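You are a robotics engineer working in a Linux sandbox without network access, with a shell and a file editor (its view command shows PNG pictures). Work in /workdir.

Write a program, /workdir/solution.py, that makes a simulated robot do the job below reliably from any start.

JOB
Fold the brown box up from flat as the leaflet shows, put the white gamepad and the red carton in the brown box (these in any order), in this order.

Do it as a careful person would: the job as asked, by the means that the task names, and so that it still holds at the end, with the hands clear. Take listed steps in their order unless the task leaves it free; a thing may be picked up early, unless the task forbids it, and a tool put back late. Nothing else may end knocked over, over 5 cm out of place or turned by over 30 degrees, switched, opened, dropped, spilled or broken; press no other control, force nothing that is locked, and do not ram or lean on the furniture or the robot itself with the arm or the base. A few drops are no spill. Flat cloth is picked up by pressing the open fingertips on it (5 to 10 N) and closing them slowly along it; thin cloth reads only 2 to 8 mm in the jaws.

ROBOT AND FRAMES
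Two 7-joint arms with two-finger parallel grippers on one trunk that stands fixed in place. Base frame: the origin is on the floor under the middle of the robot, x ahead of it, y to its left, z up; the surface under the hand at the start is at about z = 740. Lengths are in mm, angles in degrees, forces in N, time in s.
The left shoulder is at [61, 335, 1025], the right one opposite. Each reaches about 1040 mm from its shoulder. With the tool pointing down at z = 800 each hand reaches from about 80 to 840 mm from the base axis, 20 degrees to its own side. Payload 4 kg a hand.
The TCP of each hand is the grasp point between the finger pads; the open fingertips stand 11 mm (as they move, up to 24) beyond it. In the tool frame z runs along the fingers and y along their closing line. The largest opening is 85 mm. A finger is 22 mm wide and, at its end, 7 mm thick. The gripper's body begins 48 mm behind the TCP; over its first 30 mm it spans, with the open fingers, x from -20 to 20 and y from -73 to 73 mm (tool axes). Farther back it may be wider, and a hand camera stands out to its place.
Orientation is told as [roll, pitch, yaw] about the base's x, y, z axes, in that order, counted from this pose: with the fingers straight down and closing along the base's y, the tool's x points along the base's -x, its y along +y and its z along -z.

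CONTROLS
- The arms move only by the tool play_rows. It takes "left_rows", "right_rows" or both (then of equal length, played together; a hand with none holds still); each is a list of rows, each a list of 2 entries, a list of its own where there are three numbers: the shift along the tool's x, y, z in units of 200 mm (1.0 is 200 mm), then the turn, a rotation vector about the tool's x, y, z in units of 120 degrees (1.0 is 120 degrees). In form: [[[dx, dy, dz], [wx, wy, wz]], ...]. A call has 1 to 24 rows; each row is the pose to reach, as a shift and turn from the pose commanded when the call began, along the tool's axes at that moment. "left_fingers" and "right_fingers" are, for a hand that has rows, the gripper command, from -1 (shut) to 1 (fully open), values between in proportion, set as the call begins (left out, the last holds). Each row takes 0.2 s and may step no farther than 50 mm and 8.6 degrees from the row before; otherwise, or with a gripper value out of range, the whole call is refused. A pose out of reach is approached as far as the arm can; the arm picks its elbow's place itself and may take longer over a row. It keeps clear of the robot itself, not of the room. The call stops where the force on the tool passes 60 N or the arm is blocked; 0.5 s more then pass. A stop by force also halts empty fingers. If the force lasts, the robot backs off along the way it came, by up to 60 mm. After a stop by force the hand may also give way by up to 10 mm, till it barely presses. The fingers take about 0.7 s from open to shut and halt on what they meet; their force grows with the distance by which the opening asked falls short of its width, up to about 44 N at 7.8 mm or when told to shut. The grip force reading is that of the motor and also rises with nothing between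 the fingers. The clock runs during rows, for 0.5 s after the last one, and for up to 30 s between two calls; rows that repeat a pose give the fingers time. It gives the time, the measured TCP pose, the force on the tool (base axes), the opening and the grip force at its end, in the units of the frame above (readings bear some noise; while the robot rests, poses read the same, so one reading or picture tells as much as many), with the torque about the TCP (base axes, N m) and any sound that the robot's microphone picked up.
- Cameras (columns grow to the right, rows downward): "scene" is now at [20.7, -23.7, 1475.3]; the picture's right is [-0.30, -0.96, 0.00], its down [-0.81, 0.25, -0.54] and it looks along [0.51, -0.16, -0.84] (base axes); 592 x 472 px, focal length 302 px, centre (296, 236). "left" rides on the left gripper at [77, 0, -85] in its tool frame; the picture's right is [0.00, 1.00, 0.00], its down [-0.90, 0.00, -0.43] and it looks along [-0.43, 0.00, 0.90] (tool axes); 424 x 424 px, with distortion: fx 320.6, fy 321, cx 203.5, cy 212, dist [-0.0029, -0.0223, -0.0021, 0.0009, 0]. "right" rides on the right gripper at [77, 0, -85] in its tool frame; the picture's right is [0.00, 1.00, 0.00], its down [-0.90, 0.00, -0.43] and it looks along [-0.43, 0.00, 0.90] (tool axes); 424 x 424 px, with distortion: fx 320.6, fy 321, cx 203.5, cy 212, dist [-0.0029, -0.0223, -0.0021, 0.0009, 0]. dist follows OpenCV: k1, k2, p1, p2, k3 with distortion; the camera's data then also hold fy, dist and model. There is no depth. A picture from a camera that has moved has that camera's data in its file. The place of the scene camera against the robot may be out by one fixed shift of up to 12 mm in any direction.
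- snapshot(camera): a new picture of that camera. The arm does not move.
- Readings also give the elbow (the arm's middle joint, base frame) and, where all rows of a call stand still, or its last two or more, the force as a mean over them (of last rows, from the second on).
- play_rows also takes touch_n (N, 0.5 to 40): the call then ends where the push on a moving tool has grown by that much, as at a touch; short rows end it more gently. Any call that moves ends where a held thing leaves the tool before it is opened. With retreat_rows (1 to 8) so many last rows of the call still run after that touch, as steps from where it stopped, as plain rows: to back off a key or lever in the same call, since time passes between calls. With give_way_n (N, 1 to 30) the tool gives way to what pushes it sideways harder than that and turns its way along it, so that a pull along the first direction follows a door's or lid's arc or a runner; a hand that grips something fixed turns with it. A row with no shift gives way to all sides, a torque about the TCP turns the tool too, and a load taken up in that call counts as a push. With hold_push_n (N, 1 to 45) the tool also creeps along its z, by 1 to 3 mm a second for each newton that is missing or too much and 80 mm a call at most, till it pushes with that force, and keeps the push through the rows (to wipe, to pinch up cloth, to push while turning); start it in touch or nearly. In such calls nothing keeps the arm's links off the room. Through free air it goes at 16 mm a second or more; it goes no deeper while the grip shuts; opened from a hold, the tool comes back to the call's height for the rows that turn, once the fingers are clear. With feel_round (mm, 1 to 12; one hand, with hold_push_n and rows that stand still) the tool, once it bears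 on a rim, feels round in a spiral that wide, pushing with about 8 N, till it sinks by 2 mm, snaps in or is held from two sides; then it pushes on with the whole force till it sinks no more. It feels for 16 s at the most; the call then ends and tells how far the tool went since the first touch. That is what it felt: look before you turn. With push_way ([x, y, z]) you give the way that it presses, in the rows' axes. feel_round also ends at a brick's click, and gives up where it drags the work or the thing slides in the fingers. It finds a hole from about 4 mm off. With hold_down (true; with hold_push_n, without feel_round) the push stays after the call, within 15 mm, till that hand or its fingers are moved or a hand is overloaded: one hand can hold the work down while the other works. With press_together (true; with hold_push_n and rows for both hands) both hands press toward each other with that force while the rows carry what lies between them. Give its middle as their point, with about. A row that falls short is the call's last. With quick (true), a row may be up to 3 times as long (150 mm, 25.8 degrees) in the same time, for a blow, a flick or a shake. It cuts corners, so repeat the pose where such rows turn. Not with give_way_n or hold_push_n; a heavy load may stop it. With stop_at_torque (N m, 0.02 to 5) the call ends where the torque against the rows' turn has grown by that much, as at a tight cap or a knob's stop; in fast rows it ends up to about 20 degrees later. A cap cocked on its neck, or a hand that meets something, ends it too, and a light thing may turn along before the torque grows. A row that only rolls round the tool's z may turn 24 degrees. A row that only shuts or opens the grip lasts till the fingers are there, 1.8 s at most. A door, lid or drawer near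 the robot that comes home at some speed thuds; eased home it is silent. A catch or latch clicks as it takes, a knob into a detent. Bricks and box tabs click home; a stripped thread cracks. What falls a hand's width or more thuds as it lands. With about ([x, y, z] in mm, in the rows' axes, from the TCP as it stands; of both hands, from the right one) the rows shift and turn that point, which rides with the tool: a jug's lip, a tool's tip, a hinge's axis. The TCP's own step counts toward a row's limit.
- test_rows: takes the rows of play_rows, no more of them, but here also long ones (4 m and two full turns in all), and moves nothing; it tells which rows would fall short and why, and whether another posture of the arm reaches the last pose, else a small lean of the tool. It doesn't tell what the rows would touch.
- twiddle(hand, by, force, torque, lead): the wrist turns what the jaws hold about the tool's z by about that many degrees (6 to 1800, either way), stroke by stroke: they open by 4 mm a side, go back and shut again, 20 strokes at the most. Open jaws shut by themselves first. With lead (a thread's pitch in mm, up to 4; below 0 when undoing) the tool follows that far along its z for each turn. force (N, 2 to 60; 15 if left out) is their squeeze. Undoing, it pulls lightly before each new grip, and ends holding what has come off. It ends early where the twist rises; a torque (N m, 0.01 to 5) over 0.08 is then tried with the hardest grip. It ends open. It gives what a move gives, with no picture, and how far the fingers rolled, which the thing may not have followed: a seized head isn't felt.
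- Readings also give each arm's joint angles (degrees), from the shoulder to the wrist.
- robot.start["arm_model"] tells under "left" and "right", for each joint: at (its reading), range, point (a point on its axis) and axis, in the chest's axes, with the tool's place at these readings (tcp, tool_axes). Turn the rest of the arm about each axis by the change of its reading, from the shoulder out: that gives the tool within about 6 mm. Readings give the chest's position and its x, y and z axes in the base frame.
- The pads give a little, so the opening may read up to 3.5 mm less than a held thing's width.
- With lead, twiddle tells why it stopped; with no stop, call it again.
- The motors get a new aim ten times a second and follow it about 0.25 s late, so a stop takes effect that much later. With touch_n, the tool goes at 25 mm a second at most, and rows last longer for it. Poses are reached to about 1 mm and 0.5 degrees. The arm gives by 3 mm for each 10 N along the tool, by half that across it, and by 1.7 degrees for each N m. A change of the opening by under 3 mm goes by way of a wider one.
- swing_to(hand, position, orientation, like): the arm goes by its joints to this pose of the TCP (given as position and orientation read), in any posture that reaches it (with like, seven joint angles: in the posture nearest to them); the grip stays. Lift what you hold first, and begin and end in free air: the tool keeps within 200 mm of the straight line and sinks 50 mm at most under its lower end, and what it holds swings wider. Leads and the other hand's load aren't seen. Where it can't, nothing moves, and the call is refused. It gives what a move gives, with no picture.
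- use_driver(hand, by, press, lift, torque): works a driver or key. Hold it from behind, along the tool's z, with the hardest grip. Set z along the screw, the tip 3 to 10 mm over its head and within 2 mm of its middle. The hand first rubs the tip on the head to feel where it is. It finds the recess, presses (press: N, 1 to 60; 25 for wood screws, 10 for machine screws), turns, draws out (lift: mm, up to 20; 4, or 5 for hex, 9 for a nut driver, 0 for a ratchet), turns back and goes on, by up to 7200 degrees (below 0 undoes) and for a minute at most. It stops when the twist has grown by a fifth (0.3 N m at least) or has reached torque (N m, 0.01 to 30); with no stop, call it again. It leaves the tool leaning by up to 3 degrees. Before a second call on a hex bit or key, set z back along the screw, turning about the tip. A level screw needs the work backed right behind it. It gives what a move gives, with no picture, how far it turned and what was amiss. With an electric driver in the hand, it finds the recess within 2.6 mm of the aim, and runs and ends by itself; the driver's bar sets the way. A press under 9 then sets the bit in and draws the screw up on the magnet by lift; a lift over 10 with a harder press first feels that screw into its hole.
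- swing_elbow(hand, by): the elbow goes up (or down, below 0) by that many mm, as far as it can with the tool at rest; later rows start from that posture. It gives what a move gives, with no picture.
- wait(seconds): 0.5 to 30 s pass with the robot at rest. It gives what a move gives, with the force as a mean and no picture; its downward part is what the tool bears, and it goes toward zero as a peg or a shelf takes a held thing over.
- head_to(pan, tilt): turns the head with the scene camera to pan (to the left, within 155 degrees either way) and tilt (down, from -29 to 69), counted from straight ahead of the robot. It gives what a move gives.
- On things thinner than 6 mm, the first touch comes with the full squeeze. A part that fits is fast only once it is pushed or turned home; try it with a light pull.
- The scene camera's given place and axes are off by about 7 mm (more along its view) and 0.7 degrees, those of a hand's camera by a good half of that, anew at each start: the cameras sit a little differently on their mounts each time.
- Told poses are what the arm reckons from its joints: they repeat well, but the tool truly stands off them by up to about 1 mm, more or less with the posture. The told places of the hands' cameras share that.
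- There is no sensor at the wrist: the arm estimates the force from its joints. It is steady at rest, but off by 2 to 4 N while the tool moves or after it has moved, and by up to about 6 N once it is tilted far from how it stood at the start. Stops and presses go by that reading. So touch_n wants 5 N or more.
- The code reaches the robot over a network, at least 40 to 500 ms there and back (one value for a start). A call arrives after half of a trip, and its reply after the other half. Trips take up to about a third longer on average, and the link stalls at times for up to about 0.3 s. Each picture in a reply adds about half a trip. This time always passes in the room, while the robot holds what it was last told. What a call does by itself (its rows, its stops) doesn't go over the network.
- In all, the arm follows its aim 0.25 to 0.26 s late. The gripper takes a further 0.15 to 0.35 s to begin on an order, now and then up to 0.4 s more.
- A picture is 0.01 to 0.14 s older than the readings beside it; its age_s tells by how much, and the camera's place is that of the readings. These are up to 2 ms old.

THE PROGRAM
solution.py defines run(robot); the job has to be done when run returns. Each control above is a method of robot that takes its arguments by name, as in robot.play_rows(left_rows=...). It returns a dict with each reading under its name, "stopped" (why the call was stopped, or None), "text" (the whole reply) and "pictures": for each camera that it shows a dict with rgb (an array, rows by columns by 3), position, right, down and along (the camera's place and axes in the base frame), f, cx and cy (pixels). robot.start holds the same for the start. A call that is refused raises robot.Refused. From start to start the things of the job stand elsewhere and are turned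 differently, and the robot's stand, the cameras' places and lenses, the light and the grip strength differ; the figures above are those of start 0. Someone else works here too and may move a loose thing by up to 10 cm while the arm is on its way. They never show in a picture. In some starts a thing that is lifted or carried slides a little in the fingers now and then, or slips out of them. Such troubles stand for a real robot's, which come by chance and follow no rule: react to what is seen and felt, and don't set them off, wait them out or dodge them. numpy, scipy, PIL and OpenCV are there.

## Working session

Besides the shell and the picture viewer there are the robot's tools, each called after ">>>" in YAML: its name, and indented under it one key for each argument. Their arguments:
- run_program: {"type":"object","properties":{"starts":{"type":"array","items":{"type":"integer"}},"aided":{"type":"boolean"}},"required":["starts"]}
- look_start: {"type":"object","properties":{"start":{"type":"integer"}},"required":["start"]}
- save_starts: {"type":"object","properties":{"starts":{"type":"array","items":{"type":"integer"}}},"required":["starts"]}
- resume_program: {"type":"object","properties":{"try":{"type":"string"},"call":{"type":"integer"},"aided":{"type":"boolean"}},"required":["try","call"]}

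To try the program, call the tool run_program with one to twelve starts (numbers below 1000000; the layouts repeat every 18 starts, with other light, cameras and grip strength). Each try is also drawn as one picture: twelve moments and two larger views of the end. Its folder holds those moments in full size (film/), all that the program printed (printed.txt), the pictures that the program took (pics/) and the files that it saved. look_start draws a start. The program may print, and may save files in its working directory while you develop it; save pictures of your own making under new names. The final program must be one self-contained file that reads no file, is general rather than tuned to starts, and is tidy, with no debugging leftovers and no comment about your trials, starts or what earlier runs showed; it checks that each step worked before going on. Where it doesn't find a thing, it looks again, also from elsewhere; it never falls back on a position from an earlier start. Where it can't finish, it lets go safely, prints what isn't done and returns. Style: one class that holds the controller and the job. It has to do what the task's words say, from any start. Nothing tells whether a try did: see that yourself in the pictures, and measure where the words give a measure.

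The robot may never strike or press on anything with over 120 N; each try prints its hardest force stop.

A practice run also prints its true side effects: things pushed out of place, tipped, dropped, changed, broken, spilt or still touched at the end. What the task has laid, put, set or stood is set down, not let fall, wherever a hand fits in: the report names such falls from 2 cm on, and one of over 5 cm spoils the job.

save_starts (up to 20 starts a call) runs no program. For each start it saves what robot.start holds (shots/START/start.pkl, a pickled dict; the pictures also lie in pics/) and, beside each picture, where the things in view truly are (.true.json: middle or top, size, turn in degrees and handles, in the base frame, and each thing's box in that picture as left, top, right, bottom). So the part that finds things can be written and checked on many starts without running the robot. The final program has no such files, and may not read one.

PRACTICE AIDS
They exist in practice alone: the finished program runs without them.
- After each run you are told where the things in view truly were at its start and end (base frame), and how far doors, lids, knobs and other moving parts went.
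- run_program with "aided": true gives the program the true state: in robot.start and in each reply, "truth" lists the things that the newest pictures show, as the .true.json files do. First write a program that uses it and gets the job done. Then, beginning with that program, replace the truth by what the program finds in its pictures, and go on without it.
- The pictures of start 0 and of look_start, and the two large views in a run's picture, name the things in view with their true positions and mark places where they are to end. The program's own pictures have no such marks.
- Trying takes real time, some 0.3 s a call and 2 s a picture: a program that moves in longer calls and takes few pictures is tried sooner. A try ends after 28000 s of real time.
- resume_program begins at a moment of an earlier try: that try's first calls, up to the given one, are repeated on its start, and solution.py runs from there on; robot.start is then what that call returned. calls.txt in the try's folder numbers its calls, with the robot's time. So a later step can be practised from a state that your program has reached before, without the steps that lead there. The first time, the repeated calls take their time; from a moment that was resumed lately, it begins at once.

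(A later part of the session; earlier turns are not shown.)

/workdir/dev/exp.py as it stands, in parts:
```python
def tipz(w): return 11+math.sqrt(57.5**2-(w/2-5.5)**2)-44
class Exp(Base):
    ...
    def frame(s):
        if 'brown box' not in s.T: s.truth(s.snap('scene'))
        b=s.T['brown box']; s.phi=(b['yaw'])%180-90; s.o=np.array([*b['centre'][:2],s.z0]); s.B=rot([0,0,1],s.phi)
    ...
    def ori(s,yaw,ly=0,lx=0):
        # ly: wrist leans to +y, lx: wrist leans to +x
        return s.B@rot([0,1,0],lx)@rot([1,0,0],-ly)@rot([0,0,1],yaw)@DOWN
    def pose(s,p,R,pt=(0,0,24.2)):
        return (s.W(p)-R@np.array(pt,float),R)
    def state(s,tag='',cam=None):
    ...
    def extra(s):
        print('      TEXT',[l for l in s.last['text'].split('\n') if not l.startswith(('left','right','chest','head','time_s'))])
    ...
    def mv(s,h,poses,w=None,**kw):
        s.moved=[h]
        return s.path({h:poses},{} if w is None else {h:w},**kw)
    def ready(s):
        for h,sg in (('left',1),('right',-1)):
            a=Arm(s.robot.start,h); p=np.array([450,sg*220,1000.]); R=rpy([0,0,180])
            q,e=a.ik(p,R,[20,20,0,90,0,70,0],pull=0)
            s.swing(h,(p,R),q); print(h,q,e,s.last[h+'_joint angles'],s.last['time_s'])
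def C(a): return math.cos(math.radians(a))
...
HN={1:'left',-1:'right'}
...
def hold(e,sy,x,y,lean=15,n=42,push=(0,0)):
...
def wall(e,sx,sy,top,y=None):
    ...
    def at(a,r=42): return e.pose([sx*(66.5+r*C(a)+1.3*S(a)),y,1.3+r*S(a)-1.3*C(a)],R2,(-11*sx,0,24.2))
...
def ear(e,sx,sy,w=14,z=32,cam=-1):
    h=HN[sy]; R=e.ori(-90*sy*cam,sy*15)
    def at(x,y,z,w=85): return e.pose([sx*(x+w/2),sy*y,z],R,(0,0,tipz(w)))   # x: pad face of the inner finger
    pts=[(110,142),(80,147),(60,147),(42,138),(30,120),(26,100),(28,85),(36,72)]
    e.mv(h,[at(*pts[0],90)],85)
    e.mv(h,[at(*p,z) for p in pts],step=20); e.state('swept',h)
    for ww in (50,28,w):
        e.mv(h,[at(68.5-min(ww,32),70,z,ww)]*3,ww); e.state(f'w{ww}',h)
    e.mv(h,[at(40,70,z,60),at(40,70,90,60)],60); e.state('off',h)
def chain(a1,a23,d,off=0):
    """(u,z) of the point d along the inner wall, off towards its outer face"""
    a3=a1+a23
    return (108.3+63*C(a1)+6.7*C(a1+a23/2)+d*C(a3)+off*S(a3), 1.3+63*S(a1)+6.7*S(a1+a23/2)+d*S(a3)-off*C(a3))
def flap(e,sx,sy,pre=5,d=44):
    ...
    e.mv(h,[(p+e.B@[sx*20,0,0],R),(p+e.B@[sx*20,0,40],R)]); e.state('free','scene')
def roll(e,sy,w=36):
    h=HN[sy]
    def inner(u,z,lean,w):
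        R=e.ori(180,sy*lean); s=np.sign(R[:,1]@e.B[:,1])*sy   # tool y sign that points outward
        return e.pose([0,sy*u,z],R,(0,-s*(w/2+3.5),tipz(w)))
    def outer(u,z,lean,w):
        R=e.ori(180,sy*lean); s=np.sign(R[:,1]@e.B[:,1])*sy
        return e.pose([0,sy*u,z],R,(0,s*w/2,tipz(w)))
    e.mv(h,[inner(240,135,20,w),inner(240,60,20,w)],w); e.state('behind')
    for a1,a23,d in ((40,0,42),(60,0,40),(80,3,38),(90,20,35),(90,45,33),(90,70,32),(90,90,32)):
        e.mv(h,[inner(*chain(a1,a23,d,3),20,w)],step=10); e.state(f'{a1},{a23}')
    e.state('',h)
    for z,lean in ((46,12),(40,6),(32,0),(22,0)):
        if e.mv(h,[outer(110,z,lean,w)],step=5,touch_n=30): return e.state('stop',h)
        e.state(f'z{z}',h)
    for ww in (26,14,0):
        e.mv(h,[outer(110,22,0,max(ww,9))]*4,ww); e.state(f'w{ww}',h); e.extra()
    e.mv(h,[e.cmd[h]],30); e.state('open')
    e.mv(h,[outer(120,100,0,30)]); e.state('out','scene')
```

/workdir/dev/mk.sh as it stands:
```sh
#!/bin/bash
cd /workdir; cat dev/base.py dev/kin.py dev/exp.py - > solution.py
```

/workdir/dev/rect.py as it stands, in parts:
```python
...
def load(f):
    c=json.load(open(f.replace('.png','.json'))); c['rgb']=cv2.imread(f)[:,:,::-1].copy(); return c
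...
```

```bash
cd /workdir; ls runs/015_start2/* runs/016_start2/*; cat runs/015_start2/calls.txt | tail -n 45 | cut -c1-150; cat dev/mont.py
```

```text
runs/015_start2/calls.txt
runs/015_start2/film.png
runs/015_start2/printed.txt
runs/015_start2/solution.py
runs/016_start2/calls.txt
runs/016_start2/film.png
runs/016_start2/printed.txt
runs/016_start2/solution.py

runs/015_start2/film:
00_186s.png
01_198s.png
02_198s.png
03_210s.png
04_212s.png
05_212s.png
06_223s.png
07_223s.png
08_237s.png
09_250s.png
10_250s.png
11_250s.png

runs/015_start2/pics:
143_scene.json
143_scene.png
153_right.json
153_right.png
155_right.json
155_right.png
157_right.json
157_right.png
159_right.json
159_right.png
162_right.json
162_right.png
164_right.json
164_right.png
166_right.json
166_right.png
168_right.json
168_right.png
171_scene.json
171_scene.png

runs/016_start2/film:
00_211s.png
01_223s.png
02_223s.png
03_237s.png
04_237s.png
05_250s.png
06_250s.png
07_267s.png
08_267s.png
09_268s.png
10_268s.png
11_268s.png

runs/016_start2/pics:
170_right.json
170_right.png
176_right.json
176_right.png
179_right.json
179_right.png
182_scene.json
182_scene.png
91 180.6 s snapshot
92 182.4 s play_rows
93 182.8 s snapshot
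94 185.1 s play_rows
95 185.6 s snapshot
96 186.3 s snapshot
97 187.9 s play_rows
98 189.7 s play_rows
99 191.7 s play_rows
100 193.6 s play_rows
101 197.6 s play_rows
102 199.3 s play_rows
103 201.3 s play_rows
104 203.6 s play_rows
105 207.4 s play_rows
106 207.9 s snapshot
107 209.8 s play_rows
108 211.2 s play_rows
109 211.6 s snapshot
110 214.1 s play_rows
111 216.1 s play_rows
112 217.9 s play_rows
113 219.7 s play_rows
114 222.0 s play_rows
115 223.4 s play_rows
116 224.7 s play_rows
117 226.1 s play_rows
118 226.5 s snapshot
119 229.1 s play_rows
120 229.6 s snapshot
121 231.7 s play_rows
122 232.1 s snapshot
123 234.7 s play_rows
124 235.1 s snapshot
125 237.3 s play_rows
126 237.8 s snapshot
127 239.8 s play_rows
128 240.2 s snapshot
129 242.8 s play_rows
130 243.2 s snapshot
131 245.1 s play_rows
132 245.6 s snapshot
133 248.3 s play_rows
134 249.6 s play_rows
135 250.1 s snapshot
import sys
from PIL import Image, ImageDraw
def mont(files,out,cols=3,scale=1.0,rot=False):
    ims=[]
    for f in files:
        im=Image.open(f).convert('RGB')
        if rot: im=im.rotate(180)
        im=im.resize((int(im.width*scale),int(im.height*scale)),Image.LANCZOS)
        ImageDraw.Draw(im).text((3,3),'/'.join(f.split('/')[-3:]),fill=(255,0,255))
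        ims.append(im)
    w=max(i.width for i in ims);h=max(i.height for i in ims)
    rows=(len(ims)+cols-1)//cols
    M=Image.new('RGB',(w*min(cols,len(ims)),h*rows))
    for k,i in enumerate(ims): M.paste(i,((k%cols)*w,(k//cols)*h))
    M.save(out)
if __name__=='__main__':
    a=sys.argv
    mont(a[4:],'/workdir/pics/m.png',int(a[1]),float(a[2]),a[3]=='1')
```

View /workdir/start0/pics/000_scene.png

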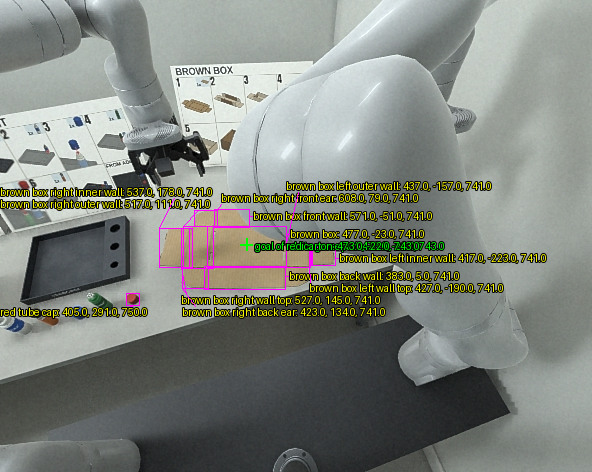

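```bash
cd /workdir; python3 dev/mont.py 3 1.0 1 runs/015_start2/pics/153_right.png runs/015_start2/pics/159_right.png runs/015_start2/pics/166_right.png runs/016_start2/pics/176_right.png runs/016_start2/pics/179_right.png
```

```text
(no output)
```

View /workdir/pics/m.png

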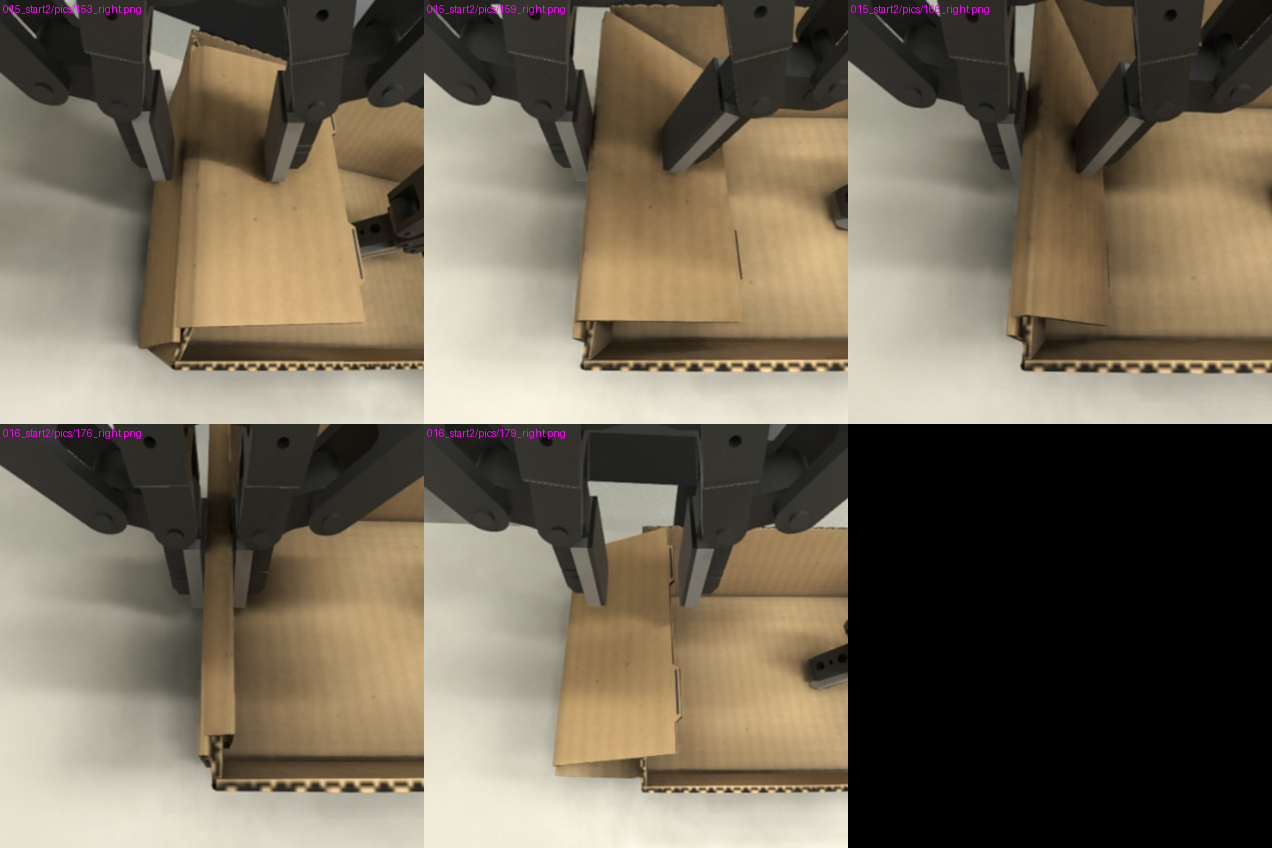

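```bash
cd /workdir; tail -n 14 runs/013_start2/solution.py; echo ...; tail -n 8 runs/014_start2/solution.py; echo ...; for r in 009 010 011 012; do echo $r; sed -n '/^def run/,$p' runs/${r}_start2/solution.py; done; cut -c1-190 runs/013_start2/printed.txt
```

```text
        e.mv(h,[at(68.5-min(ww,32),70,z,ww)]*3,ww); e.state(f'w{ww}',h)
    e.mv(h,[at(40,70,z,60),at(40,70,90,60)],60); e.state('off',h)
def run(robot):
    e=Exp(robot)
    R=e.ori(180,0)
    hold(e,1,35,45,push=(5,0)); e.frame()
    wall(e,-1,-1,150)
    if e.T['brown box front wall']['now']<50: return
    e.mv('right',[e.pose([-110,-150,100],R)])
    hold(e,1,42,55,20); e.frame()
    ear(e,1,-1)
    hold(e,1,-44,55,20); e.frame()
    ear(e,-1,-1)
    e.state('end','scene')
...
    e.mv(h,[e.cmd[h]],30); e.state('open')
    e.mv(h,[outer(120,100,0,30)]); e.state('out','scene')
def run(robot):
    e=Exp(robot)
    hold(e,1,0,20,25,push=(-8,0)); e.frame()
    flap(e,1,-1); e.frame()
    if e.T['brown box right outer wall']['now']<30: return
    roll(e,-1)
...
009
def run(robot):
    e=Exp(robot); h='right'; sx=-1; y=-25
    R=e.ori(180,0); e.state('0','right')
    for r in (66,62,60,58,56,54):
        e.mv(h,[e.pose([sx*(77.5+r),y,0],R)]); e.state(f'r{r}')
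    e.state('','right')
    for a in (10,20):
        e.mv(h,[e.pose([sx*(77.5+r*C(a)),y,r*S(a)],R)]); e.state(f'a{a}')
    print(e.last['right_joint angles'])
010
def run(robot):
    e=Exp(robot)
    R=e.ori(180,0)
    wall(e,-1,-1,150)
    e.mv('right',[e.pose([-110,-150,100],R)])
    hold(e,1,42,55,20); e.frame()
    ear(e,1,-1)
    hold(e,1,-44,55,20); e.frame()
    ear(e,-1,-1)
    e.state('end','scene')
011
def run(robot):
    e=Exp(robot); h='right'; sx=-1; y=-25
    hold(e,1,35,45); e.frame()
    R=e.ori(180,0); z=0.8
    for r in (64,62,60,58,56,54):
        e.mv(h,[e.pose([sx*(77.5+r),y,z],R)]); e.state(f'r{r}')
    for a in (3,10,20):
        e.mv(h,[e.pose([sx*(77.5+r*C(a)),y,z+r*S(a)],R)]); e.state(f'a{a}')
012
def run(robot):
    e=Exp(robot)
    R=e.ori(180,0)
    hold(e,1,35,45); e.frame()
    wall(e,-1,-1,150)
    if e.T['brown box front wall']['now']<50: return
    e.mv('right',[e.pose([-110,-150,100],R)])
    hold(e,1,42,55,20); e.frame()
    ear(e,1,-1)
    hold(e,1,-44,55,20); e.frame()
    ear(e,-1,-1)
    e.state('end','scene')
[hold1] t=110.1 F=92 LearF=-39 RearF=-39 | box [-0. -1.  1.] 0.0 0   l tip[35.7 44.4  2.2] err0.0 F[-6.   1.6 20.4] w0.0 r tip[-150.4 -150.6   99.9] err0.1 F[-1.5  0.7 -0.9] w0.0
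[hold] t=112.0 F=92 LearF=-39 RearF=-39 | box [-0. -1.  1.] 0.0 0   l tip[35.7 44.5  2.1] err0.0 F[ 2.2  3.4 41.4] w0.0 r tip[-150.5 -150.5   99.9] err0.0 F[-1.2  0.7 -0.7] w0.0
[touch] t=116.1 F=92 LearF=-39 RearF=-39 | box [0. 0. 1.] 0.0 0 | STOP stopped in row 4 (right hand): the force on the tool changed by as muc  l tip[35.8 45.5  2.1] err0.0 F[ 1.5  3.  40.9] 
[low] t=118.2 F=92 LearF=-39 RearF=-39 | box [0. 0. 1.] 0.0 0   l tip[35.8 45.4  2.1] err0.1 F[ 1.8  3.4 41.2] w0.0 r tip[-143.3  -25.7    0.7] err1.0 F[-1.2  0.3  0.9] w0.0
[edge] t=120.1 F=92 LearF=-39 RearF=-39 | box [0. 0. 1.] 0.0 0 | STOP stopped in row 5 (right hand): the force on the tool changed by as muc  l tip[35.8 45.4  2.1] err0.1 F[ 1.8  3.5 41.2] w
[a50] t=122.4 F=92 LearF=-39 N=41 RearF=-39 | box [ 2.  -1.1  1. ] 1.0 0   l tip[36.9 45.   2.1] err1.1 F[ 3.4  2.6 40.1] w0.0 r tip[-122.5  -27.6   42.2] err10.2 F[-16.6  -2.7   7.2] w0.0
[a150] t=127.6 F=92 LearF=-39 LearN=-13 N=141 RearF=-39 RearN=-13 | box [ 2.  -1.1  1. ] 1.0 0   l tip[36.9 44.8  1.9] err1.2 F[ 4.5  3.  39.7] w0.0 r tip[-43.3 -25.   25.3] err5.1 F[-7.6 -1
[  back] t=132.0 F=92 LearF=-39 N=76 RearF=-39 | box [ 2.  -1.1  1. ] 1.0 0   l tip[36.8 44.8  1.9] err1.2 F[ 3.9  3.3 39.8] w0.0 r tip[-110.2  -25.4   90.3] err0.8 F[-2.1 -0.6 -0.9] w0.0
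[hold1] t=139.7 F=91 LearF=-39 N=76 RearF=-39 | box [-3.   1.1  1. ] 1.0 0   l tip[41.8 54.7  2.4] err0.0 F[-4.7  3.8 21.3] w0.0 r tip[-110.5 -150.3   99. ] err1.2 F[-0.5 -0.5 -1.2] w0.0
[hold] t=141.7 F=91 LearF=-39 N=76 RearF=-39 | box [-3.   1.1  1. ] 1.0 0   l tip[41.9 54.6  2.3] err0.0 F[-1.7 -0.  41.9] w0.0 r tip[-110.6 -150.2   99.4] err1.0 F[-0.2  0.1 -1.1] w0.0
[swept] t=150.5 F=86 LearF=-39 N=76 RearF=144 | box [0. 0. 1.] 0.0 0   l tip[45.9 52.7  2.3] err0.1 F[-0.9 -0.2 41.3] w0.0 r tip[ 78.6 -73.2  32.2] err1.3 F[-1.4 -0.1 -0.2] w85.2
[w50] t=152.8 F=85 LearF=-39 N=76 RearF=145 | box [0. 0. 1.] 0.0 0   l tip[45.9 52.7  2.3] err0.1 F[-1.4 -0.1 41.4] w0.0 r tip[ 62.5 -70.9  32.1] err1.4 F[-2.8  1.8 -0.6] w50.3
[w28] t=155.5 F=89 LearF=-39 N=76 RearF=150 | box [0. 0. 1.] 0.0 0   l tip[45.9 52.7  2.3] err0.1 F[-1.3 -0.1 41.2] w0.0 r tip[ 55.  -71.4  32.3] err1.6 F[-0.6  0.2 -0.2] w28.4
[w14] t=158.6 F=90 LearF=-39 N=76 RearF=166 | box [0. 0. 1.] 0.0 0   l tip[45.9 52.7  2.3] err0.1 F[-1.3 -0.4 41.4] w0.0 r tip[ 61.7 -71.   32.4] err1.2 F[-2.1  1.6 -0.9] w14.5
[off] t=161.3 F=82 LearF=-39 N=76 RearF=95 | box [0. 0. 1.] 0.0 0   l tip[45.9 52.7  2.3] err0.1 F[-1.4 -0.4 41.6] w0.0 r tip[ 70.2 -71.2  90.2] err1.4 F[-0.7  0.6 -1.1] w60.0
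[hold1] t=167.6 F=82 LearF=-39 N=76 RearF=95 | box [-1.9  1.1  1. ] 1.0 0   l tip[-43.9  55.    2.4] err0.0 F[-3.5  2.7 21.2] w0.0 r tip[ 70.6 -71.5  89.9] err1.7 F[-0.9  0.  -2.7] w60.0
[hold] t=169.6 F=82 LearF=-39 N=76 RearF=95 | box [-1.9  1.1  1. ] 1.0 0   l tip[-43.8  54.9   2.3] err0.0 F[-1.6 -0.6 41.9] w0.0 r tip[ 70.5 -71.5  90. ] err1.7 F[-0.3  0.2 -2.3] w60.0
[swept] t=175.5 F=82 LearF=-39 N=76 RearF=95 RearN=139 | box [0. 0. 1.] 0.0 0   l tip[-40.9  54.6   2.3] err0.0 F[-2.  -1.7 41. ] w0.0 r tip[-77.7 -71.8  32. ] err0.8 F[ 0.1 -0.6  0.7] w85.2
[w50] t=178.0 F=82 LearF=-39 N=74 RearF=95 RearN=139 | box [0. 0. 1.] 0.0 0   l tip[-40.9  54.5   2.3] err0.1 F[-2.1 -1.4 41. ] w0.0 r tip[-60.6 -70.6  32.4] err1.1 F[0.4 0.3 0.7] w50.3
[w28] t=180.2 F=82 LearF=-39 N=89 RearF=95 RearN=150 | box [0. 0. 1.] 0.0 0   l tip[-40.9  54.5   2.3] err0.1 F[-2.1 -1.1 41. ] w0.0 r tip[-54.4 -70.4  32.2] err0.5 F[-3.3  1.6 -0.2] w28.4
[w14] t=182.4 F=82 LearF=-39 N=91 RearF=95 RearN=168 | box [0. 0. 1.] 0.0 0   l tip[-40.9  54.5   2.3] err0.1 F[-2.1 -1.3 40.8] w0.0 r tip[-61.5 -70.8  32.4] err1.1 F[-3.4 -0.7  0.3] w12.1
[off] t=185.1 F=82 LearF=-39 N=72 RearF=95 RearN=94 | box [0. 0. 1.] 0.0 0   l tip[-40.9  54.5   2.3] err0.1 F[-1.9 -1.  40.9] w0.0 r tip[-69.6 -71.3  89.8] err1.5 F[-1.5  0.5 -2.1] w60.0
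[end] t=185.1 F=82 LearF=-39 N=72 RearF=95 RearN=94 | box [0. 0. 1.] 0.0 0   l tip[-40.9  54.5   2.3] err0.1 F[-1.9 -1.  40.9] w0.0 r tip[-69.6 -71.3  89.8] err1.5 F[-1.5  0.5 -2.1] w60.0
```

```bash
cd /workdir; python3 - <<'E'
s=open('dev/exp.py').read()
s=s.replace("""    for ww in (50,28,w):
        e.mv(h,[at(68.5-min(ww,32),70,z,ww)]*3,ww); e.state(f'w{ww}',h)
    e.mv(h,[at(40,70,z,60),at(40,70,90,60)],60); e.state('off',h)""","""    for ww in (50,28,w):
        e.mv(h,[at(68.5-min(ww,32),70,z,ww)]*3,ww)
    e.state(f'w{ww}')
    e.mv(h,[at(68-w,35,z,w),at(68-w,25,z+10,w),at(68-w,25,90,w)],step=15); e.state('off',h)""")
s=s[:s.index('def roll(')]+'''def roll(e,sy,d=42):
    h=HN[sy]
    def inner(u,z,lean,w):
        R=e.ori(180,sy*lean); s=np.sign(R[:,1]@e.B[:,1])*sy   # tool y sign that points outward
        return e.pose([0,sy*u,z],R,(0,-s*(w/2),tipz(w)))
    w=50
    e.mv(h,[inner(240,135,20,w),inner(240,60,20,w)],w); e.state('behind')
    e.mv(h,[inner(*chain(a1,a23,dd,off),20,w) for a1,a23,dd,off in ((40,0,42,7),(60,0,42,7),(80,3,42,8),(90,20,42,8),(90,45,40,6),(90,70,40,4))],step=10); e.state('70',h)
    for a23,lean in ((90,18),(105,14),(120,10),(135,6),(150,3),(162,0),(172,0),(178,0)):
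        u,z=chain(90,a23,d,1.3); w=(111.5-u)*C(lean)+(0 if lean==0 else 1)
        e.mv(h,[inner(u,z,lean,w)]*3,w,step=5); e.state(f'{a23}',h); e.extra()
    e.mv(h,[inner(u,z,0,9)]*3,5); e.state('shut',h); e.extra()
    e.mv(h,[e.cmd[h]],30); e.state('open')
    p,R=e.cmd[h]
    e.mv(h,[(p+[0,0,100],R)]); e.state('out',h)
'''
open('dev/exp.py','w').write(s)
E
dev/mk.sh <<'E'
def run(robot):
    e=Exp(robot); e.ready()
    R=e.ori(180,0)
    hold(e,1,-35,45,push=(-5,0)); e.frame()
    wall(e,1,-1,163)
    e.mv('right',[e.pose([110,-150,110],R),e.pose([-125,-150,110],R)])
    hold(e,1,35,45,push=(5,0)); e.frame()
    wall(e,-1,-1,163)
    e.mv('right',[e.pose([-110,-150,100],R)])
    hold(e,1,42,55,20); e.frame()
    ear(e,1,-1)
    hold(e,1,-44,55,20); e.frame()
    ear(e,-1,-1)
    e.mv('right',[e.pose([0,-150,110],e.cmd['right'][1])])
    hold(e,1,0,20,25,push=(-8,0)); e.frame()
    flap(e,1,-1); e.frame()
    roll(e,-1)
E
```

```text
(no output)
```

>>> run_program:
  starts: [2]
  aided: true

```text
start 2: the program ran to its end; ended at 193 s after 91 calls; force stops 0; side effects: return box is still touched; picture: runs/017_start2/film.png
truly, at the start (base frame, mm): brown box middle [434.0, -15.0, 741.0], turned -87.0 degrees; white gamepad middle [491.0, -409.0, 752.0], turned -12.0 degrees; brown box inside top [438.0, -14.0, 743.0], turned -87.0 degrees; red carton middle [642.0, -335.0, 755.0], turned -66.0 degrees; brown box right inner wall middle [445.0, -224.0, 741.0], turned to 0.0 degrees (shut 90.0, open 0.0); brown box back wall middle [532.0, -10.0, 741.0], turned to 0.0 degrees (shut 90.0, open 0.0); brown box left outer wall middle [427.0, 125.0, 741.0], turned to 0.0 degrees (shut 90.0, open 0.0); brown box left back ear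 middle [524.0, 125.0, 741.0], turned to 0.0 degrees (shut 90.0, open 0.0); brown box right wall top middle [443.0, -189.0, 741.0], turned to 0.0 degrees (shut 90.0, open 0.0); brown box left wall top middle [425.0, 160.0, 741.0], turned to 0.0 degrees (shut 90.0, open 0.0); brown box front wall middle [336.0, -20.0, 741.0], turned to 0.0 degrees (shut 90.0, open 0.0); brown box left front ear middle [331.0, 115.0, 741.0], turned to 0.0 degrees (shut 90.0, open 0.0); brown box left inner wall middle [424.0, 194.0, 741.0], turned to 0.0 degrees (shut 90.0, open 0.0); brown box right outer wall middle [441.0, -154.0, 741.0], turned to 0.0 degrees (shut 90.0, open 0.0); brown box right front ear middle [344.0, -154.0, 741.0], turned to 0.0 degrees (shut 90.0, open 0.0); brown box right back ear middle [538.0, -144.0, 741.0], turned to 0.0 degrees (shut 90.0, open 0.0)
truly, at the end (base frame, mm): brown box middle [438.0, -7.0, 741.0], turned -82.0 degrees; white gamepad middle [491.0, -409.0, 752.0], turned -12.0 degrees; brown box inside top [441.0, -6.0, 743.0], turned -82.0 degrees; red carton middle [642.0, -335.0, 755.0], turned -66.0 degrees; brown box front wall middle [366.0, -17.0, 773.0], turned to 80.3 degrees (shut 90.0, open 0.0); brown box right inner wall middle [455.0, -125.0, 811.0], turned to 70.6 degrees (shut 90.0, open 0.0); brown box back wall middle [510.0, 3.0, 773.0], turned to 78.7 degrees (shut 90.0, open 0.0); brown box right wall top middle [459.0, -152.0, 795.0], turned to 31.8 degrees (shut 90.0, open 0.0); brown box left outer wall middle [417.0, 132.0, 742.0], turned to 0.1 degrees (shut 90.0, open 0.0); brown box right front ear middle [411.0, -118.0, 776.0], turned to 88.1 degrees (shut 90.0, open 0.0); brown box right back ear middle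 [495.0, -106.0, 777.0], turned to 88.1 degrees (shut 90.0, open 0.0); brown box right outer wall middle [456.0, -133.0, 767.0], turned to 52.6 degrees (shut 90.0, open 0.0); brown box left front ear middle [339.0, 114.0, 770.0], turned to -17.1 degrees (shut 90.0, open 0.0); brown box left back ear middle [494.0, 137.0, 770.0], turned to -9.2 degrees (shut 90.0, open 0.0); brown box left wall top middle [412.0, 166.0, 742.0], turned to -0.0 degrees (shut 90.0, open 0.0); brown box left inner wall middle [407.0, 200.0, 742.0], turned to -0.0 degrees (shut 90.0, open 0.0)
truly, parts that move: brown box right inner wall turns from 90 (shut) to 0 (open) degrees: 0 at the start, -0.2 to 121.5 on the way, 70.6 at the end; brown box back wall turns from 90 (shut) to 0 (open) degrees: 0 at the start, 0 to 145.5 on the way, 78.7 at the end; brown box left outer wall turns from 90 (shut) to 0 (open) degrees: 0 at the start, 0 to 0.2 on the way, 0.1 at the end; brown box left back ear turns from 90 (shut) to 0 (open) degrees: 0 at the start, -23.5 to 0.1 on the way, -9.2 at the end; brown box right wall top turns from 90 (shut) to 0 (open) degrees: 0 at the start, -0.7 to 60.8 on the way, 31.8 at the end; brown box left wall top turns from 90 (shut) to 0 (open) degrees: 0 at the start, 0 to 0 on the way, -0 at the end; brown box front wall turns from 90 (shut) to 0 (open) degrees: 0 at the start, 0 to 148.7 on the way, 80.3 at the end; brown box left front ear turns from 90 (shut) to 0 (open) degrees: 0 at the start, -32.8 to 0.1 on the way, -17.1 at the end
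 -0.9 -263.8   50.2] err1.5 F[-0.2 -0.5 -0.4] w50.0
[70] t=163.8 F=78 LearF=-9 LearN=-17 N=80 R1=93 R2=45 R3=14 RearF=105 RearN=108 | box [ 1.  -0.1  1. ] 0.0 0   r tip[ -0.2 -92.8  78.9] err1.0 F[ 0.5 -2.9  1.9] w50.3
[90] t=166.7 F=78 LearF=-9 LearN=-17 N=80 R1=93 R2=61 R3=21 RearF=105 RearN=108 | box [ 1.  -0.1  1. ] 0.0 0   r tip[ -0.5 -84.9  63.5] err0.8 F[-2.2 -0.5  3.3] w48.5
      TEXT []
[105] t=169.3 F=78 LearF=-9 LearN=-17 N=80 R1=93 R2=51 R3=50 RearF=102 RearN=105 | box [ 1.  -0.1  1. ] 0.0 0   r tip[ -0.6 -87.   54.3] err1.9 F[-1.1 -0.6  6.6] w48.8
      TEXT []
[120] t=172.4 F=78 LearF=-9 LearN=-17 N=80 R1=87 R2=49 R3=72 RearF=89 RearN=90 | box [ 1.  -0.1  1. ] 0.0 0   r tip[ -0.7 -87.8  43.9] err0.8 F[-1.4  0.7  1.9] w46.8
      TEXT []
[135] t=175.3 F=79 LearF=-9 LearN=-17 N=80 R1=88 R2=46 R3=88 RearF=89 RearN=90 | box [ 1.  -0.1  1. ] 0.0 0   r tip[ -0.9 -90.6  36.2] err1.4 F[-0.5  3.   0.7] w41.7
      TEXT []
[150] t=177.7 F=80 LearF=-9 LearN=-17 N=80 R1=89 R2=44 R3=102 RearF=89 RearN=89 | box [ 1.  -0.1  1. ] 0.0 0   r tip[ -0.8 -93.7  31.7] err3.2 F[-1.8  4.9  5.7] w33.2
      TEXT []
[162] t=180.5 F=81 LearF=-9 LearN=-17 N=81 R1=89 R2=46 R3=110 RearF=90 RearN=89 | box [ 1.  -0.1  1. ] 0.0 0   r tip[ -0.6 -97.3  28.9] err3.7 F[-2.  5.  6.] w25.7
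      TEXT []
[172] t=182.6 F=82 LearF=-9 LearN=-17 N=82 R1=90 R2=51 R3=114 RearF=90 RearN=90 | box [ 1.  -0.1  1. ] 0.0 0 | STOP d): the held thing left the tool; the comma  r tip[ -0.2 -99.8  25.6] err0.0 F[-1.2  1.1 -0.3] w20.1
      TEXT ['stopped in row 3 (right hand): the held thing left the tool; the commanded pose is now the measured one']
[178] t=184.8 F=83 LearF=-9 LearN=-17 N=83 R1=90 R2=52 R3=119 RearF=90 RearN=90 | box [ 1.  -0.1  1. ] 0.0 0 | STOP d): the held thing left the tool; the comma  r tip[  -0.2 -103.9   24.8] err0.0 F[-2.2  1.5  0.2] w11.6
      TEXT ['stopped in row 4 (right hand): the held thing left the tool; the commanded pose is now the measured one']
[shut] t=187.5 F=83 LearF=-9 LearN=-17 N=83 R1=90 R2=59 R3=121 RearF=90 RearN=90 | box [ 1.  -0.1  1. ] 0.0 0   r tip[   0.2 -105.    23. ] err1.6 F[-1.  -2.9  3.2] w9.2
      TEXT []
[open] t=190.3 F=83 LearF=-9 LearN=-17 N=83 R1=90 R2=51 R3=113 RearF=90 RearN=90 | box [ 1.  -0.1  1. ] 0.0 0   r tip[  -0.7 -104.4   24.4] err1.6 F[-0.8  2.1  0.7] w30.4
[out] t=191.8 F=79 LearF=-9 LearN=-17 N=80 R1=53 R2=32 R3=71 RearF=88 RearN=88 | box [ 2.  -0.3  1. ] 0.0 0   r tip[  -0.1 -103.6  124.4] err1.2 F[-0.3  0.1 -0.6] w29.9
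```

```bash
cd /workdir; cut -c1-200 runs/017_start2/printed.txt | head -n 32; python3 - <<'E'
import json,glob
for f in glob.glob('shots/2/pics/*scene.true.json'):
    d=json.load(open(f))
    for t in (d if isinstance(d,list) else d.get('things',d)):
        if 'right' in t['name'] or 'front wall' in t['name']: print({k:v for k,v in t.items() if k not in ('box',)})
E
ls runs/017_start2/pics/*.png
```

```text
left [ 15.6  15.8   0.   96.6   0.   67.5 -15.6] 4.1676324007340474e-11 [16.1, 15.7, 0.8, 96.7, -0.4, 67.5, -15.2] 8.5
right [ 15.6  15.8   0.   96.7  -0.   67.5 -15.6] 4.175475396928485e-11 [15.5, 15.9, 0.1, 96.6, -0.2, 67.7, -15.3] 15.8
[hold] t=23.0  | box [0. 0. 1.] 0.0 0   l tip[-34.8  44.4   2.3] err0.0 F[-6.5  0.6 42.6] w0.0
[touch] t=28.1  | box [0. 0. 1.] 0.0 0 | STOP d): the force on the tool changed by as muc  r tip[125.3 -25.2   2.8] err0.0 F[-1.2  1.5 -0.1] w0.0
[low] t=30.2  | box [0. 0. 1.] 0.0 0   r tip[143.3 -25.1   0.5] err0.9 F[-0.5 -1.1  0.2] w0.0
[edge] t=32.2  | box [0. 0. 1.] 0.0 0 | STOP d): the force on the tool changed by as muc  r tip[140.7 -24.8   2. ] err0.0 F[-0.2 -1.1 -0.6] w0.0
[a50] t=34.6 F=44 | box [-1.   0.1  1. ] -1.0 0   r tip[121.2 -26.6  45.2] err9.2 F[11.5  1.1  3.5] w0.0
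[a163] t=39.7 F=146 LearF=-24 RearF=-24 | box [-1.   0.1  1. ] -1.0 0   r tip[ 43.6 -25.4  23. ] err12.7 F[ 3.7 -2.  18.2] w0.0
[  back] t=44.3 F=78 LearF=-9 RearF=-9 | box [-1.   0.1  1. ] -1.0 0   r tip[109.6 -25.3  89.1] err1.0 F[-0.5 -0.4 -0.1] w0.0
[hold] t=56.1 F=78 LearF=-9 RearF=-9 | box [-0.9  2.   1. ] -1.0 0   l tip[35.9 45.   2.2] err0.0 F[ 0.1  1.1 40.6] w0.0
[touch] t=60.3 F=78 LearF=-9 RearF=-9 | box [0. 0. 1.] 0.0 0 | STOP d): the force on the tool changed by as muc  r tip[-124.8  -25.9    2.6] err0.0 F[ 0.3 -1.5  1.3] w0.0
[low] t=63.0 F=78 LearF=-9 RearF=-9 | box [0. 0. 1.] 0.0 0   r tip[-144.7  -25.8    1.1] err1.1 F[ 0.3 -0.4  0.7] w0.0
[edge] t=65.0 F=78 LearF=-9 RearF=-9 | box [0. 0. 1.] 0.0 0 | STOP d): the force on the tool changed by as muc  r tip[-140.4  -24.7    1.4] err0.0 F[-0.5  0.4 -0.9] w0.0
[a50] t=67.3 F=78 LearF=-9 N=40 RearF=-9 | box [ 3.  -1.1  1. ] 2.0 0   r tip[-122.1  -28.5   40.8] err9.9 F[-17.4  -3.3   6.2] w0.0
[a163] t=72.6 F=78 LearF=-9 LearN=-33 N=149 RearF=-9 RearN=-33 | box [ 3.  -1.1  1. ] 2.0 0   r tip[-39.4 -24.6  20.7] err9.0 F[-9.3 -1.3 18.7] w0.0
[  back] t=77.8 F=78 LearF=-9 LearN=-17 N=80 RearF=-9 RearN=-17 | box [ 3.  -1.1  1. ] 2.0 0   r tip[-109.   -25.9   89.2] err1.5 F[-1.4  0.5 -0.4] w0.0
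[hold] t=88.0 F=78 LearF=-9 LearN=-17 N=80 RearF=-9 RearN=-17 | box [0. 1. 1.] 2.0 0   l tip[42.8 55.1  2.4] err0.0 F[-3.1  1.5 42.4] w0.0
[swept] t=96.0 F=77 LearF=-9 LearN=-17 N=80 RearF=140 RearN=-17 | box [0. 0. 1.] 0.0 0   r tip[ 78.9 -73.   32.1] err1.0 F[-1.5 -0.4  0.1] w85.2
[w14] t=101.3 F=88 LearF=-9 LearN=-17 N=80 RearF=166 RearN=-17 | box [0. 0. 1.] 0.0 0   r tip[ 62.1 -71.3  32.2] err1.3 F[-2.  -0.9  0.6] w14.8
[off] t=103.9 F=79 LearF=-9 LearN=-17 N=80 RearF=93 RearN=-17 | box [0. 0. 1.] 0.0 0   r tip[ 61.2 -26.3  90.2] err1.3 F[-0.7 -0.1 -1. ] w14.8
[hold] t=112.0 F=79 LearF=-9 LearN=-17 N=80 RearF=93 RearN=-17 | box [-1.9  1.1  1. ] 0.0 0   l tip[-42.9  53.9   2.2] err0.0 F[-2.5  0.7 42.3] w0.0
[swept] t=118.8 F=79 LearF=-9 LearN=-17 N=80 RearF=93 RearN=141 | box [0. 0. 1.] 0.0 0   r tip[-77.9 -72.3  31.7] err0.7 F[ 1.3 -0.9  0.2] w84.8
[w14] t=125.4 F=79 LearF=-9 LearN=-17 N=89 RearF=93 RearN=166 | box [0. 0. 1.] 0.0 0   r tip[-60.9 -70.   32.4] err0.7 F[-0.  -0.5 -0.5] w13.9
[off] t=126.8 F=79 LearF=-9 LearN=-17 N=89 RearF=93 RearN=168 | box [0. 0. 1.] 0.0 0 | STOP d): the held thing left the tool; the comma  r tip[-61.3 -61.7  31.6] err0.0 F[-3.   1.3 -0.6] w13.9
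[hold] t=136.5 F=78 LearF=-9 LearN=-17 N=80 RearF=92 RearN=96 | box [5.3 3.6 1. ] 5.0 0   l tip[ 1.  19.2  2.5] err0.0 F[-7.5  1.3 41.5] w0.0
[touch] t=142.1 F=78 LearF=-9 LearN=-17 N=80 RearF=92 RearN=96 | box [ 1.  -0.2  1. ] 0.0 0 | STOP d): the force on the tool changed by as muc  r tip[  57.8 -222.1    2.7] err0.0 F[-0.8  0.6  1.3] w0.
[low] t=144.0 F=78 LearF=-9 LearN=-17 N=80 RearF=92 RearN=96 | box [ 1.  -0.2  1. ] 0.0 0   r tip[  78.1 -222.3    0.5] err0.4 F[ 0.5 -1.4 -0.1] w0.0
[edge] t=146.2 F=78 LearF=-9 LearN=-17 N=80 RearF=92 RearN=96 | box [ 1.  -0.2  1. ] 0.0 0 | STOP d): the force on the tool changed by as muc  r tip[  72.3 -222.2    1. ] err0.0 F[ 1.  -0.6 -0.7] w0.0
[up] t=150.0 F=78 LearF=-9 LearN=-17 N=80 R1=40 R2=-1 RearF=93 RearN=96 | box [0. 0. 1.] -1.0 0   r tip[ 66.9 -62.9  80.4] err0.9 F[-0.2 -0.2 -0.8] w0.0
[back] t=152.8 F=78 LearF=-9 LearN=-17 N=80 R1=40 R2=-1 RearF=93 RearN=96 | box [0. 0. 1.] -1.0 0   r tip[  67.7 -163.1   94.2] err0.6 F[-2.1  1.5 -0.3] w0.0
[free] t=154.9 F=78 LearF=-9 LearN=-17 N=80 R1=40 R2=-1 RearF=93 RearN=96 | box [0. 0. 1.] -1.0 0   r tip[  87.2 -163.8  133.4] err1.2 F[-1.   0.5 -0.1] w0.0
[behind] t=158.0 F=78 LearF=-9 LearN=-17 N=80 R1=40 R2=-1 RearF=93 RearN=96 | box [ 1.  -0.1  1. ] 0.0 0   r tip[  -0.9 -263.8   50.2] err1.5 F[-0.2 -0.5 -0.4] w50.0
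{'name': 'brown box right inner wall', 'centre': [445.0, -224.0, 741.0], 'handles': [[446.0, -247.0, 741.0]], 'moves': 'turns', 'axis': [-1.0, -0.05, 0.0], 'pivot': [443.0, -192.0, 741.0], 'now': 0.0, 'shut_open': [90.0, 0.0]}
{'name': 'brown box right wall top', 'centre': [443.0, -189.0, 741.0], 'moves': 'turns', 'axis': [-1.0, -0.05, 0.0], 'pivot': [443.0, -186.0, 741.0], 'now': 0.0, 'shut_open': [90.0, 0.0]}
{'name': 'brown box front wall', 'centre': [336.0, -20.0, 741.0], 'moves': 'turns', 'axis': [-0.05, 1.0, 0.0], 'pivot': [368.0, -18.0, 741.0], 'now': 0.0, 'shut_open': [90.0, 0.0]}
{'name': 'brown box right outer wall', 'centre': [441.0, -154.0, 741.0], 'moves': 'turns', 'axis': [-1.0, -0.05, 0.0], 'pivot': [440.0, -123.0, 741.0], 'now': 0.0, 'shut_open': [90.0, 0.0]}
{'name': 'brown box right front ear', 'centre': [344.0, -154.0, 741.0], 'handles': [[350.0, -179.0, 741.0]], 'moves': 'turns', 'axis': [-1.0, -0.05, 0.0], 'pivot': [341.0, -124.0, 741.0], 'now': 0.0, 'shut_open': [90.0, 0.0]}
{'name': 'brown box right back ear', 'centre': [538.0, -144.0, 741.0], 'handles': [[535.0, -169.0, 741.0]], 'moves': 'turns', 'axis': [-1.0, -0.05, 0.0], 'pivot': [538.0, -114.0, 741.0], 'now': 0.0, 'shut_open': [90.0, 0.0]}
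runs/017_start2/pics/000_left.png
runs/017_start2/pics/000_right.png
runs/017_start2/pics/000_scene.png
runs/017_start2/pics/018_left.png
runs/017_start2/pics/020_right.png
runs/017_start2/pics/037_left.png
runs/017_start2/pics/040_right.png
runs/017_start2/pics/050_right.png
runs/017_start2/pics/057_right.png
runs/017_start2/pics/066_right.png
runs/017_start2/pics/072_right.png
runs/017_start2/pics/086_scene.png
runs/017_start2/pics/089_scene.png
runs/017_start2/pics/093_right.png
runs/017_start2/pics/095_right.png
runs/017_start2/pics/097_right.png
runs/017_start2/pics/099_right.png
runs/017_start2/pics/102_right.png
runs/017_start2/pics/104_right.png
runs/017_start2/pics/106_right.png
runs/017_start2/pics/109_right.png
runs/017_start2/pics/111_right.png
runs/017_start2/pics/113_right.png
runs/017_start2/pics/116_right.png
```

```bash
cd /workdir; tail -n 12 runs/017_start2/calls.txt; dev/mk.sh <<'E'
def run(robot):
    e=Exp(robot); h='right'; w=13
    def at(x,z,lean): return e.pose([x,-105,z],e.ori(180,0,lean),(0,0,tipz(w)))
    e.mv(h,[e.cmd[h]],w); e.state('loose')
    e.mv(h,[at(40,42,-35)],step=10); e.state('lean',h)
    for z in (36,30,26,22,18,14):
        e.mv(h,[at(40,z,-35)],step=3); e.state(f'z{z}'); e.extra()
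        if e.last['right_contact_force'][2]>25: break
    e.state('','left')
    e.mv(h,[e.cmd[h]]*3,5); e.state('shut',h); e.extra()
    e.mv(h,[e.cmd[h]],30); e.state('open')
    p,R=e.cmd[h]
    e.mv(h,[(p+[0,0,100],R)]); e.state('out',h)
E
```

```text
80 178.1 s snapshot
81 180.5 s play_rows
82 181.0 s snapshot
83 182.6 s play_rows
84 183.0 s snapshot
85 184.8 s play_rows
86 185.2 s snapshot
87 187.5 s play_rows
88 188.0 s snapshot
89 190.3 s play_rows
90 191.8 s play_rows
91 192.3 s snapshot
```

>>> resume_program:
  try: "017_start2"
  call: 85
  aided: true

```text
start 2: the program ran to its end; ended at 205 s after 15 calls; force stops 0; side effects: return box is still touched; picture: runs/018_start2/film.png
truly, at the start (base frame, mm): brown box middle [434.0, -15.0, 741.0], turned -87.0 degrees; white gamepad middle [491.0, -409.0, 752.0], turned -12.0 degrees; brown box inside top [438.0, -14.0, 743.0], turned -87.0 degrees; red carton middle [642.0, -335.0, 755.0], turned -66.0 degrees; brown box right inner wall middle [445.0, -224.0, 741.0], turned to 0.0 degrees (shut 90.0, open 0.0); brown box back wall middle [532.0, -10.0, 741.0], turned to 0.0 degrees (shut 90.0, open 0.0); brown box left outer wall middle [427.0, 125.0, 741.0], turned to 0.0 degrees (shut 90.0, open 0.0); brown box left back ear middle [524.0, 125.0, 741.0], turned to 0.0 degrees (shut 90.0, open 0.0); brown box right wall top middle [443.0, -189.0, 741.0], turned to 0.0 degrees (shut 90.0, open 0.0); brown box left wall top middle [425.0, 160.0, 741.0], turned to 0.0 degrees (shut 90.0, open 0.0); brown box front wall middle [336.0, -20.0, 741.0], turned to 0.0 degrees (shut 90.0, open 0.0); brown box left front ear middle [331.0, 115.0, 741.0], turned to 0.0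 degrees (shut 90.0, open 0.0); brown box left inner wall middle [424.0, 194.0, 741.0], turned to 0.0 degrees (shut 90.0, open 0.0); brown box right outer wall middle [441.0, -154.0, 741.0], turned to 0.0 degrees (shut 90.0, open 0.0); brown box right front ear middle [344.0, -154.0, 741.0], turned to 0.0 degrees (shut 90.0, open 0.0); brown box right back ear middle [538.0, -144.0, 741.0], turned to 0.0 degrees (shut 90.0, open 0.0)
truly, at the end (base frame, mm): brown box middle [438.0, -7.0, 741.0], turned -82.0 degrees; white gamepad middle [491.0, -409.0, 752.0], turned -12.0 degrees; brown box inside top [442.0, -7.0, 743.0], turned -82.0 degrees; brown box right inner wall middle [456.0, -125.0, 811.0], turned to 72.0 degrees (shut 90.0, open 0.0); brown box front wall middle [367.0, -18.0, 773.0], turned to 80.3 degrees (shut 90.0, open 0.0); brown box back wall middle [510.0, 4.0, 773.0], turned to 78.7 degrees (shut 90.0, open 0.0); brown box right back ear middle [497.0, -106.0, 777.0], turned to 87.6 degrees (shut 90.0, open 0.0); brown box right outer wall middle [457.0, -133.0, 767.0], turned to 52.6 degrees (shut 90.0, open 0.0); brown box left outer wall middle [418.0, 131.0, 742.0], turned to 0.1 degrees (shut 90.0, open 0.0); brown box right front ear middle [412.0, -118.0, 776.0], turned to 87.9 degrees (shut 90.0, open 0.0); brown box left front ear middle [339.0, 113.0, 770.0], turned to -17.1 degrees (shut 90.0, open 0.0); brown box left back ear middle [495.0, 137.0, 770.0], turned to -9.2 degrees (shut 90.0, open 0.0); brown box left wall top middle [413.0, 166.0, 742.0], turned to -0.0 degrees (shut 90.0, open 0.0); brown box left inner wall middle [408.0, 200.0, 742.0], turned to -0.0 degrees (shut 90.0, open 0.0); red tube cap middle [405.0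, 291.0, 750.0], turned 90.0 degrees; swab tube middle [405.0, 354.0, 780.0], turned -90.0 degrees
truly, parts that move: brown box right inner wall turns from 90 (shut) to 0 (open) degrees: 0 at the start, -0.2 to 121.6 on the way, 72 at the end; brown box back wall turns from 90 (shut) to 0 (open) degrees: 0 at the start, 0 to 145.5 on the way, 78.7 at the end; brown box left outer wall turns from 90 (shut) to 0 (open) degrees: 0 at the start, 0 to 0.2 on the way, 0.1 at the end; brown box left back ear turns from 90 (shut) to 0 (open) degrees: 0 at the start, -23.5 to 0.1 on the way, -9.2 at the end; brown box right wall top turns from 90 (shut) to 0 (open) degrees: 0 at the start, -0.7 to 60.8 on the way, 31.6 at the end; brown box left wall top turns from 90 (shut) to 0 (open) degrees: 0 at the start, 0 to 0 on the way, -0 at the end; brown box front wall turns from 90 (shut) to 0 (open) degrees: 0 at the start, 0 to 148.7 on the way, 80.3 at the end; brown box left front ear turns from 90 (shut) to 0 (open) degrees: 0 at the start, -32.8 to 0.1 on the way, -17.1 at the end
[loose] t=186.6 F=83 LearF=-9 LearN=-17 N=83 R1=90 R2=52 R3=121 RearF=90 RearN=90 | box [0. 0. 1.] 0.0 0   r tip[  -1.2 -102.7   24.8] err0.9 F[-0.5  1.9 -1.6] w13.6
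[lean] t=188.6 F=83 LearF=-9 LearN=-17 N=83 R1=90 R2=50 R3=121 RearF=90 RearN=90 | box [ 1.  -0.1  1. ] 0.0 0   r tip[  40.8 -103.1   43.7] err2.5 F[-3.2  4.2  0.2] w13.6
[z36] t=190.7 F=83 LearF=-9 LearN=-17 N=83 R1=90 R2=52 R3=121 RearF=90 RearN=90 | box [ 1.  -0.1  1. ] 0.0 0   r tip[  42.  -103.8   39.1] err3.6 F[-1.9  3.2  3.6] w13.3
      TEXT []
[z30] t=192.0 F=83 LearF=-9 LearN=-17 N=83 R1=90 R2=54 R3=121 RearF=90 RearN=90 | box [ 1.  -0.1  1. ] 0.0 0   r tip[  41.8 -103.6   32.5] err3.2 F[-0.3  3.   3.1] w13.3
      TEXT []
[z26] t=193.4 F=83 LearF=-9 LearN=-17 N=83 R1=90 R2=55 R3=121 RearF=90 RearN=90 | box [ 1.  -0.1  1. ] 0.0 0   r tip[  40.2 -104.1   26.2] err0.8 F[-1.5  2.9  1.6] w13.3
      TEXT []
[z22] t=194.8 F=83 LearF=-9 LearN=-17 N=83 R1=90 R2=56 R3=121 RearF=90 RearN=90 | box [ 1.  -0.1  1. ] 0.0 0   r tip[  40.4 -104.2   22.2] err0.8 F[0.9 3.2 1. ] w13.3
      TEXT []
[z18] t=196.1 F=83 LearF=-9 LearN=-17 N=83 R1=90 R2=56 R3=120 RearF=90 RearN=90 | box [ 1.  -0.1  1. ] 0.0 0   r tip[  40.5 -104.4   18.2] err0.7 F[-1.1  4.   2. ] w13.3
      TEXT []
[z14] t=197.5 F=83 LearF=-9 LearN=-17 N=83 R1=90 R2=56 R3=120 RearF=90 RearN=90 | box [ 1.  -0.1  1. ] 0.0 0   r tip[  40.9 -104.    16.1] err2.4 F[0.3 4.4 4.2] w13.3
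      TEXT []
[] t=197.5 F=83 LearF=-9 LearN=-17 N=83 R1=90 R2=56 R3=120 RearF=90 RearN=90 | box [ 1.  -0.1  1. ] 0.0 0   r tip[  40.9 -104.    16.1] err2.4 F[0.3 4.4 4.2] w13.3
[shut] t=200.1 F=83 LearF=-9 LearN=-17 N=83 R1=90 R2=59 R3=121 RearF=90 RearN=90 | box [ 1.  -0.1  1. ] 0.0 0   r tip[  40.9 -105.1   15.8] err2.0 F[0.5 3.3 4.5] w9.2
      TEXT []
[open] t=202.9 F=83 LearF=-9 LearN=-17 N=83 R1=90 R2=53 R3=116 RearF=90 RearN=90 | box [ 1.  -0.1  1. ] 0.0 0   r tip[  40.2 -105.1   17.1] err2.5 F[-1.4  1.3  2.2] w29.9
[out] t=204.6 F=79 LearF=-9 LearN=-17 N=80 R1=53 R2=32 R3=72 RearF=88 RearN=88 | box [ 1.  -0.1  1. ] 0.0 0   r tip[  39.1 -104.9  114.7] err0.5 F[-1.6  1.1 -0.6] w29.9
```

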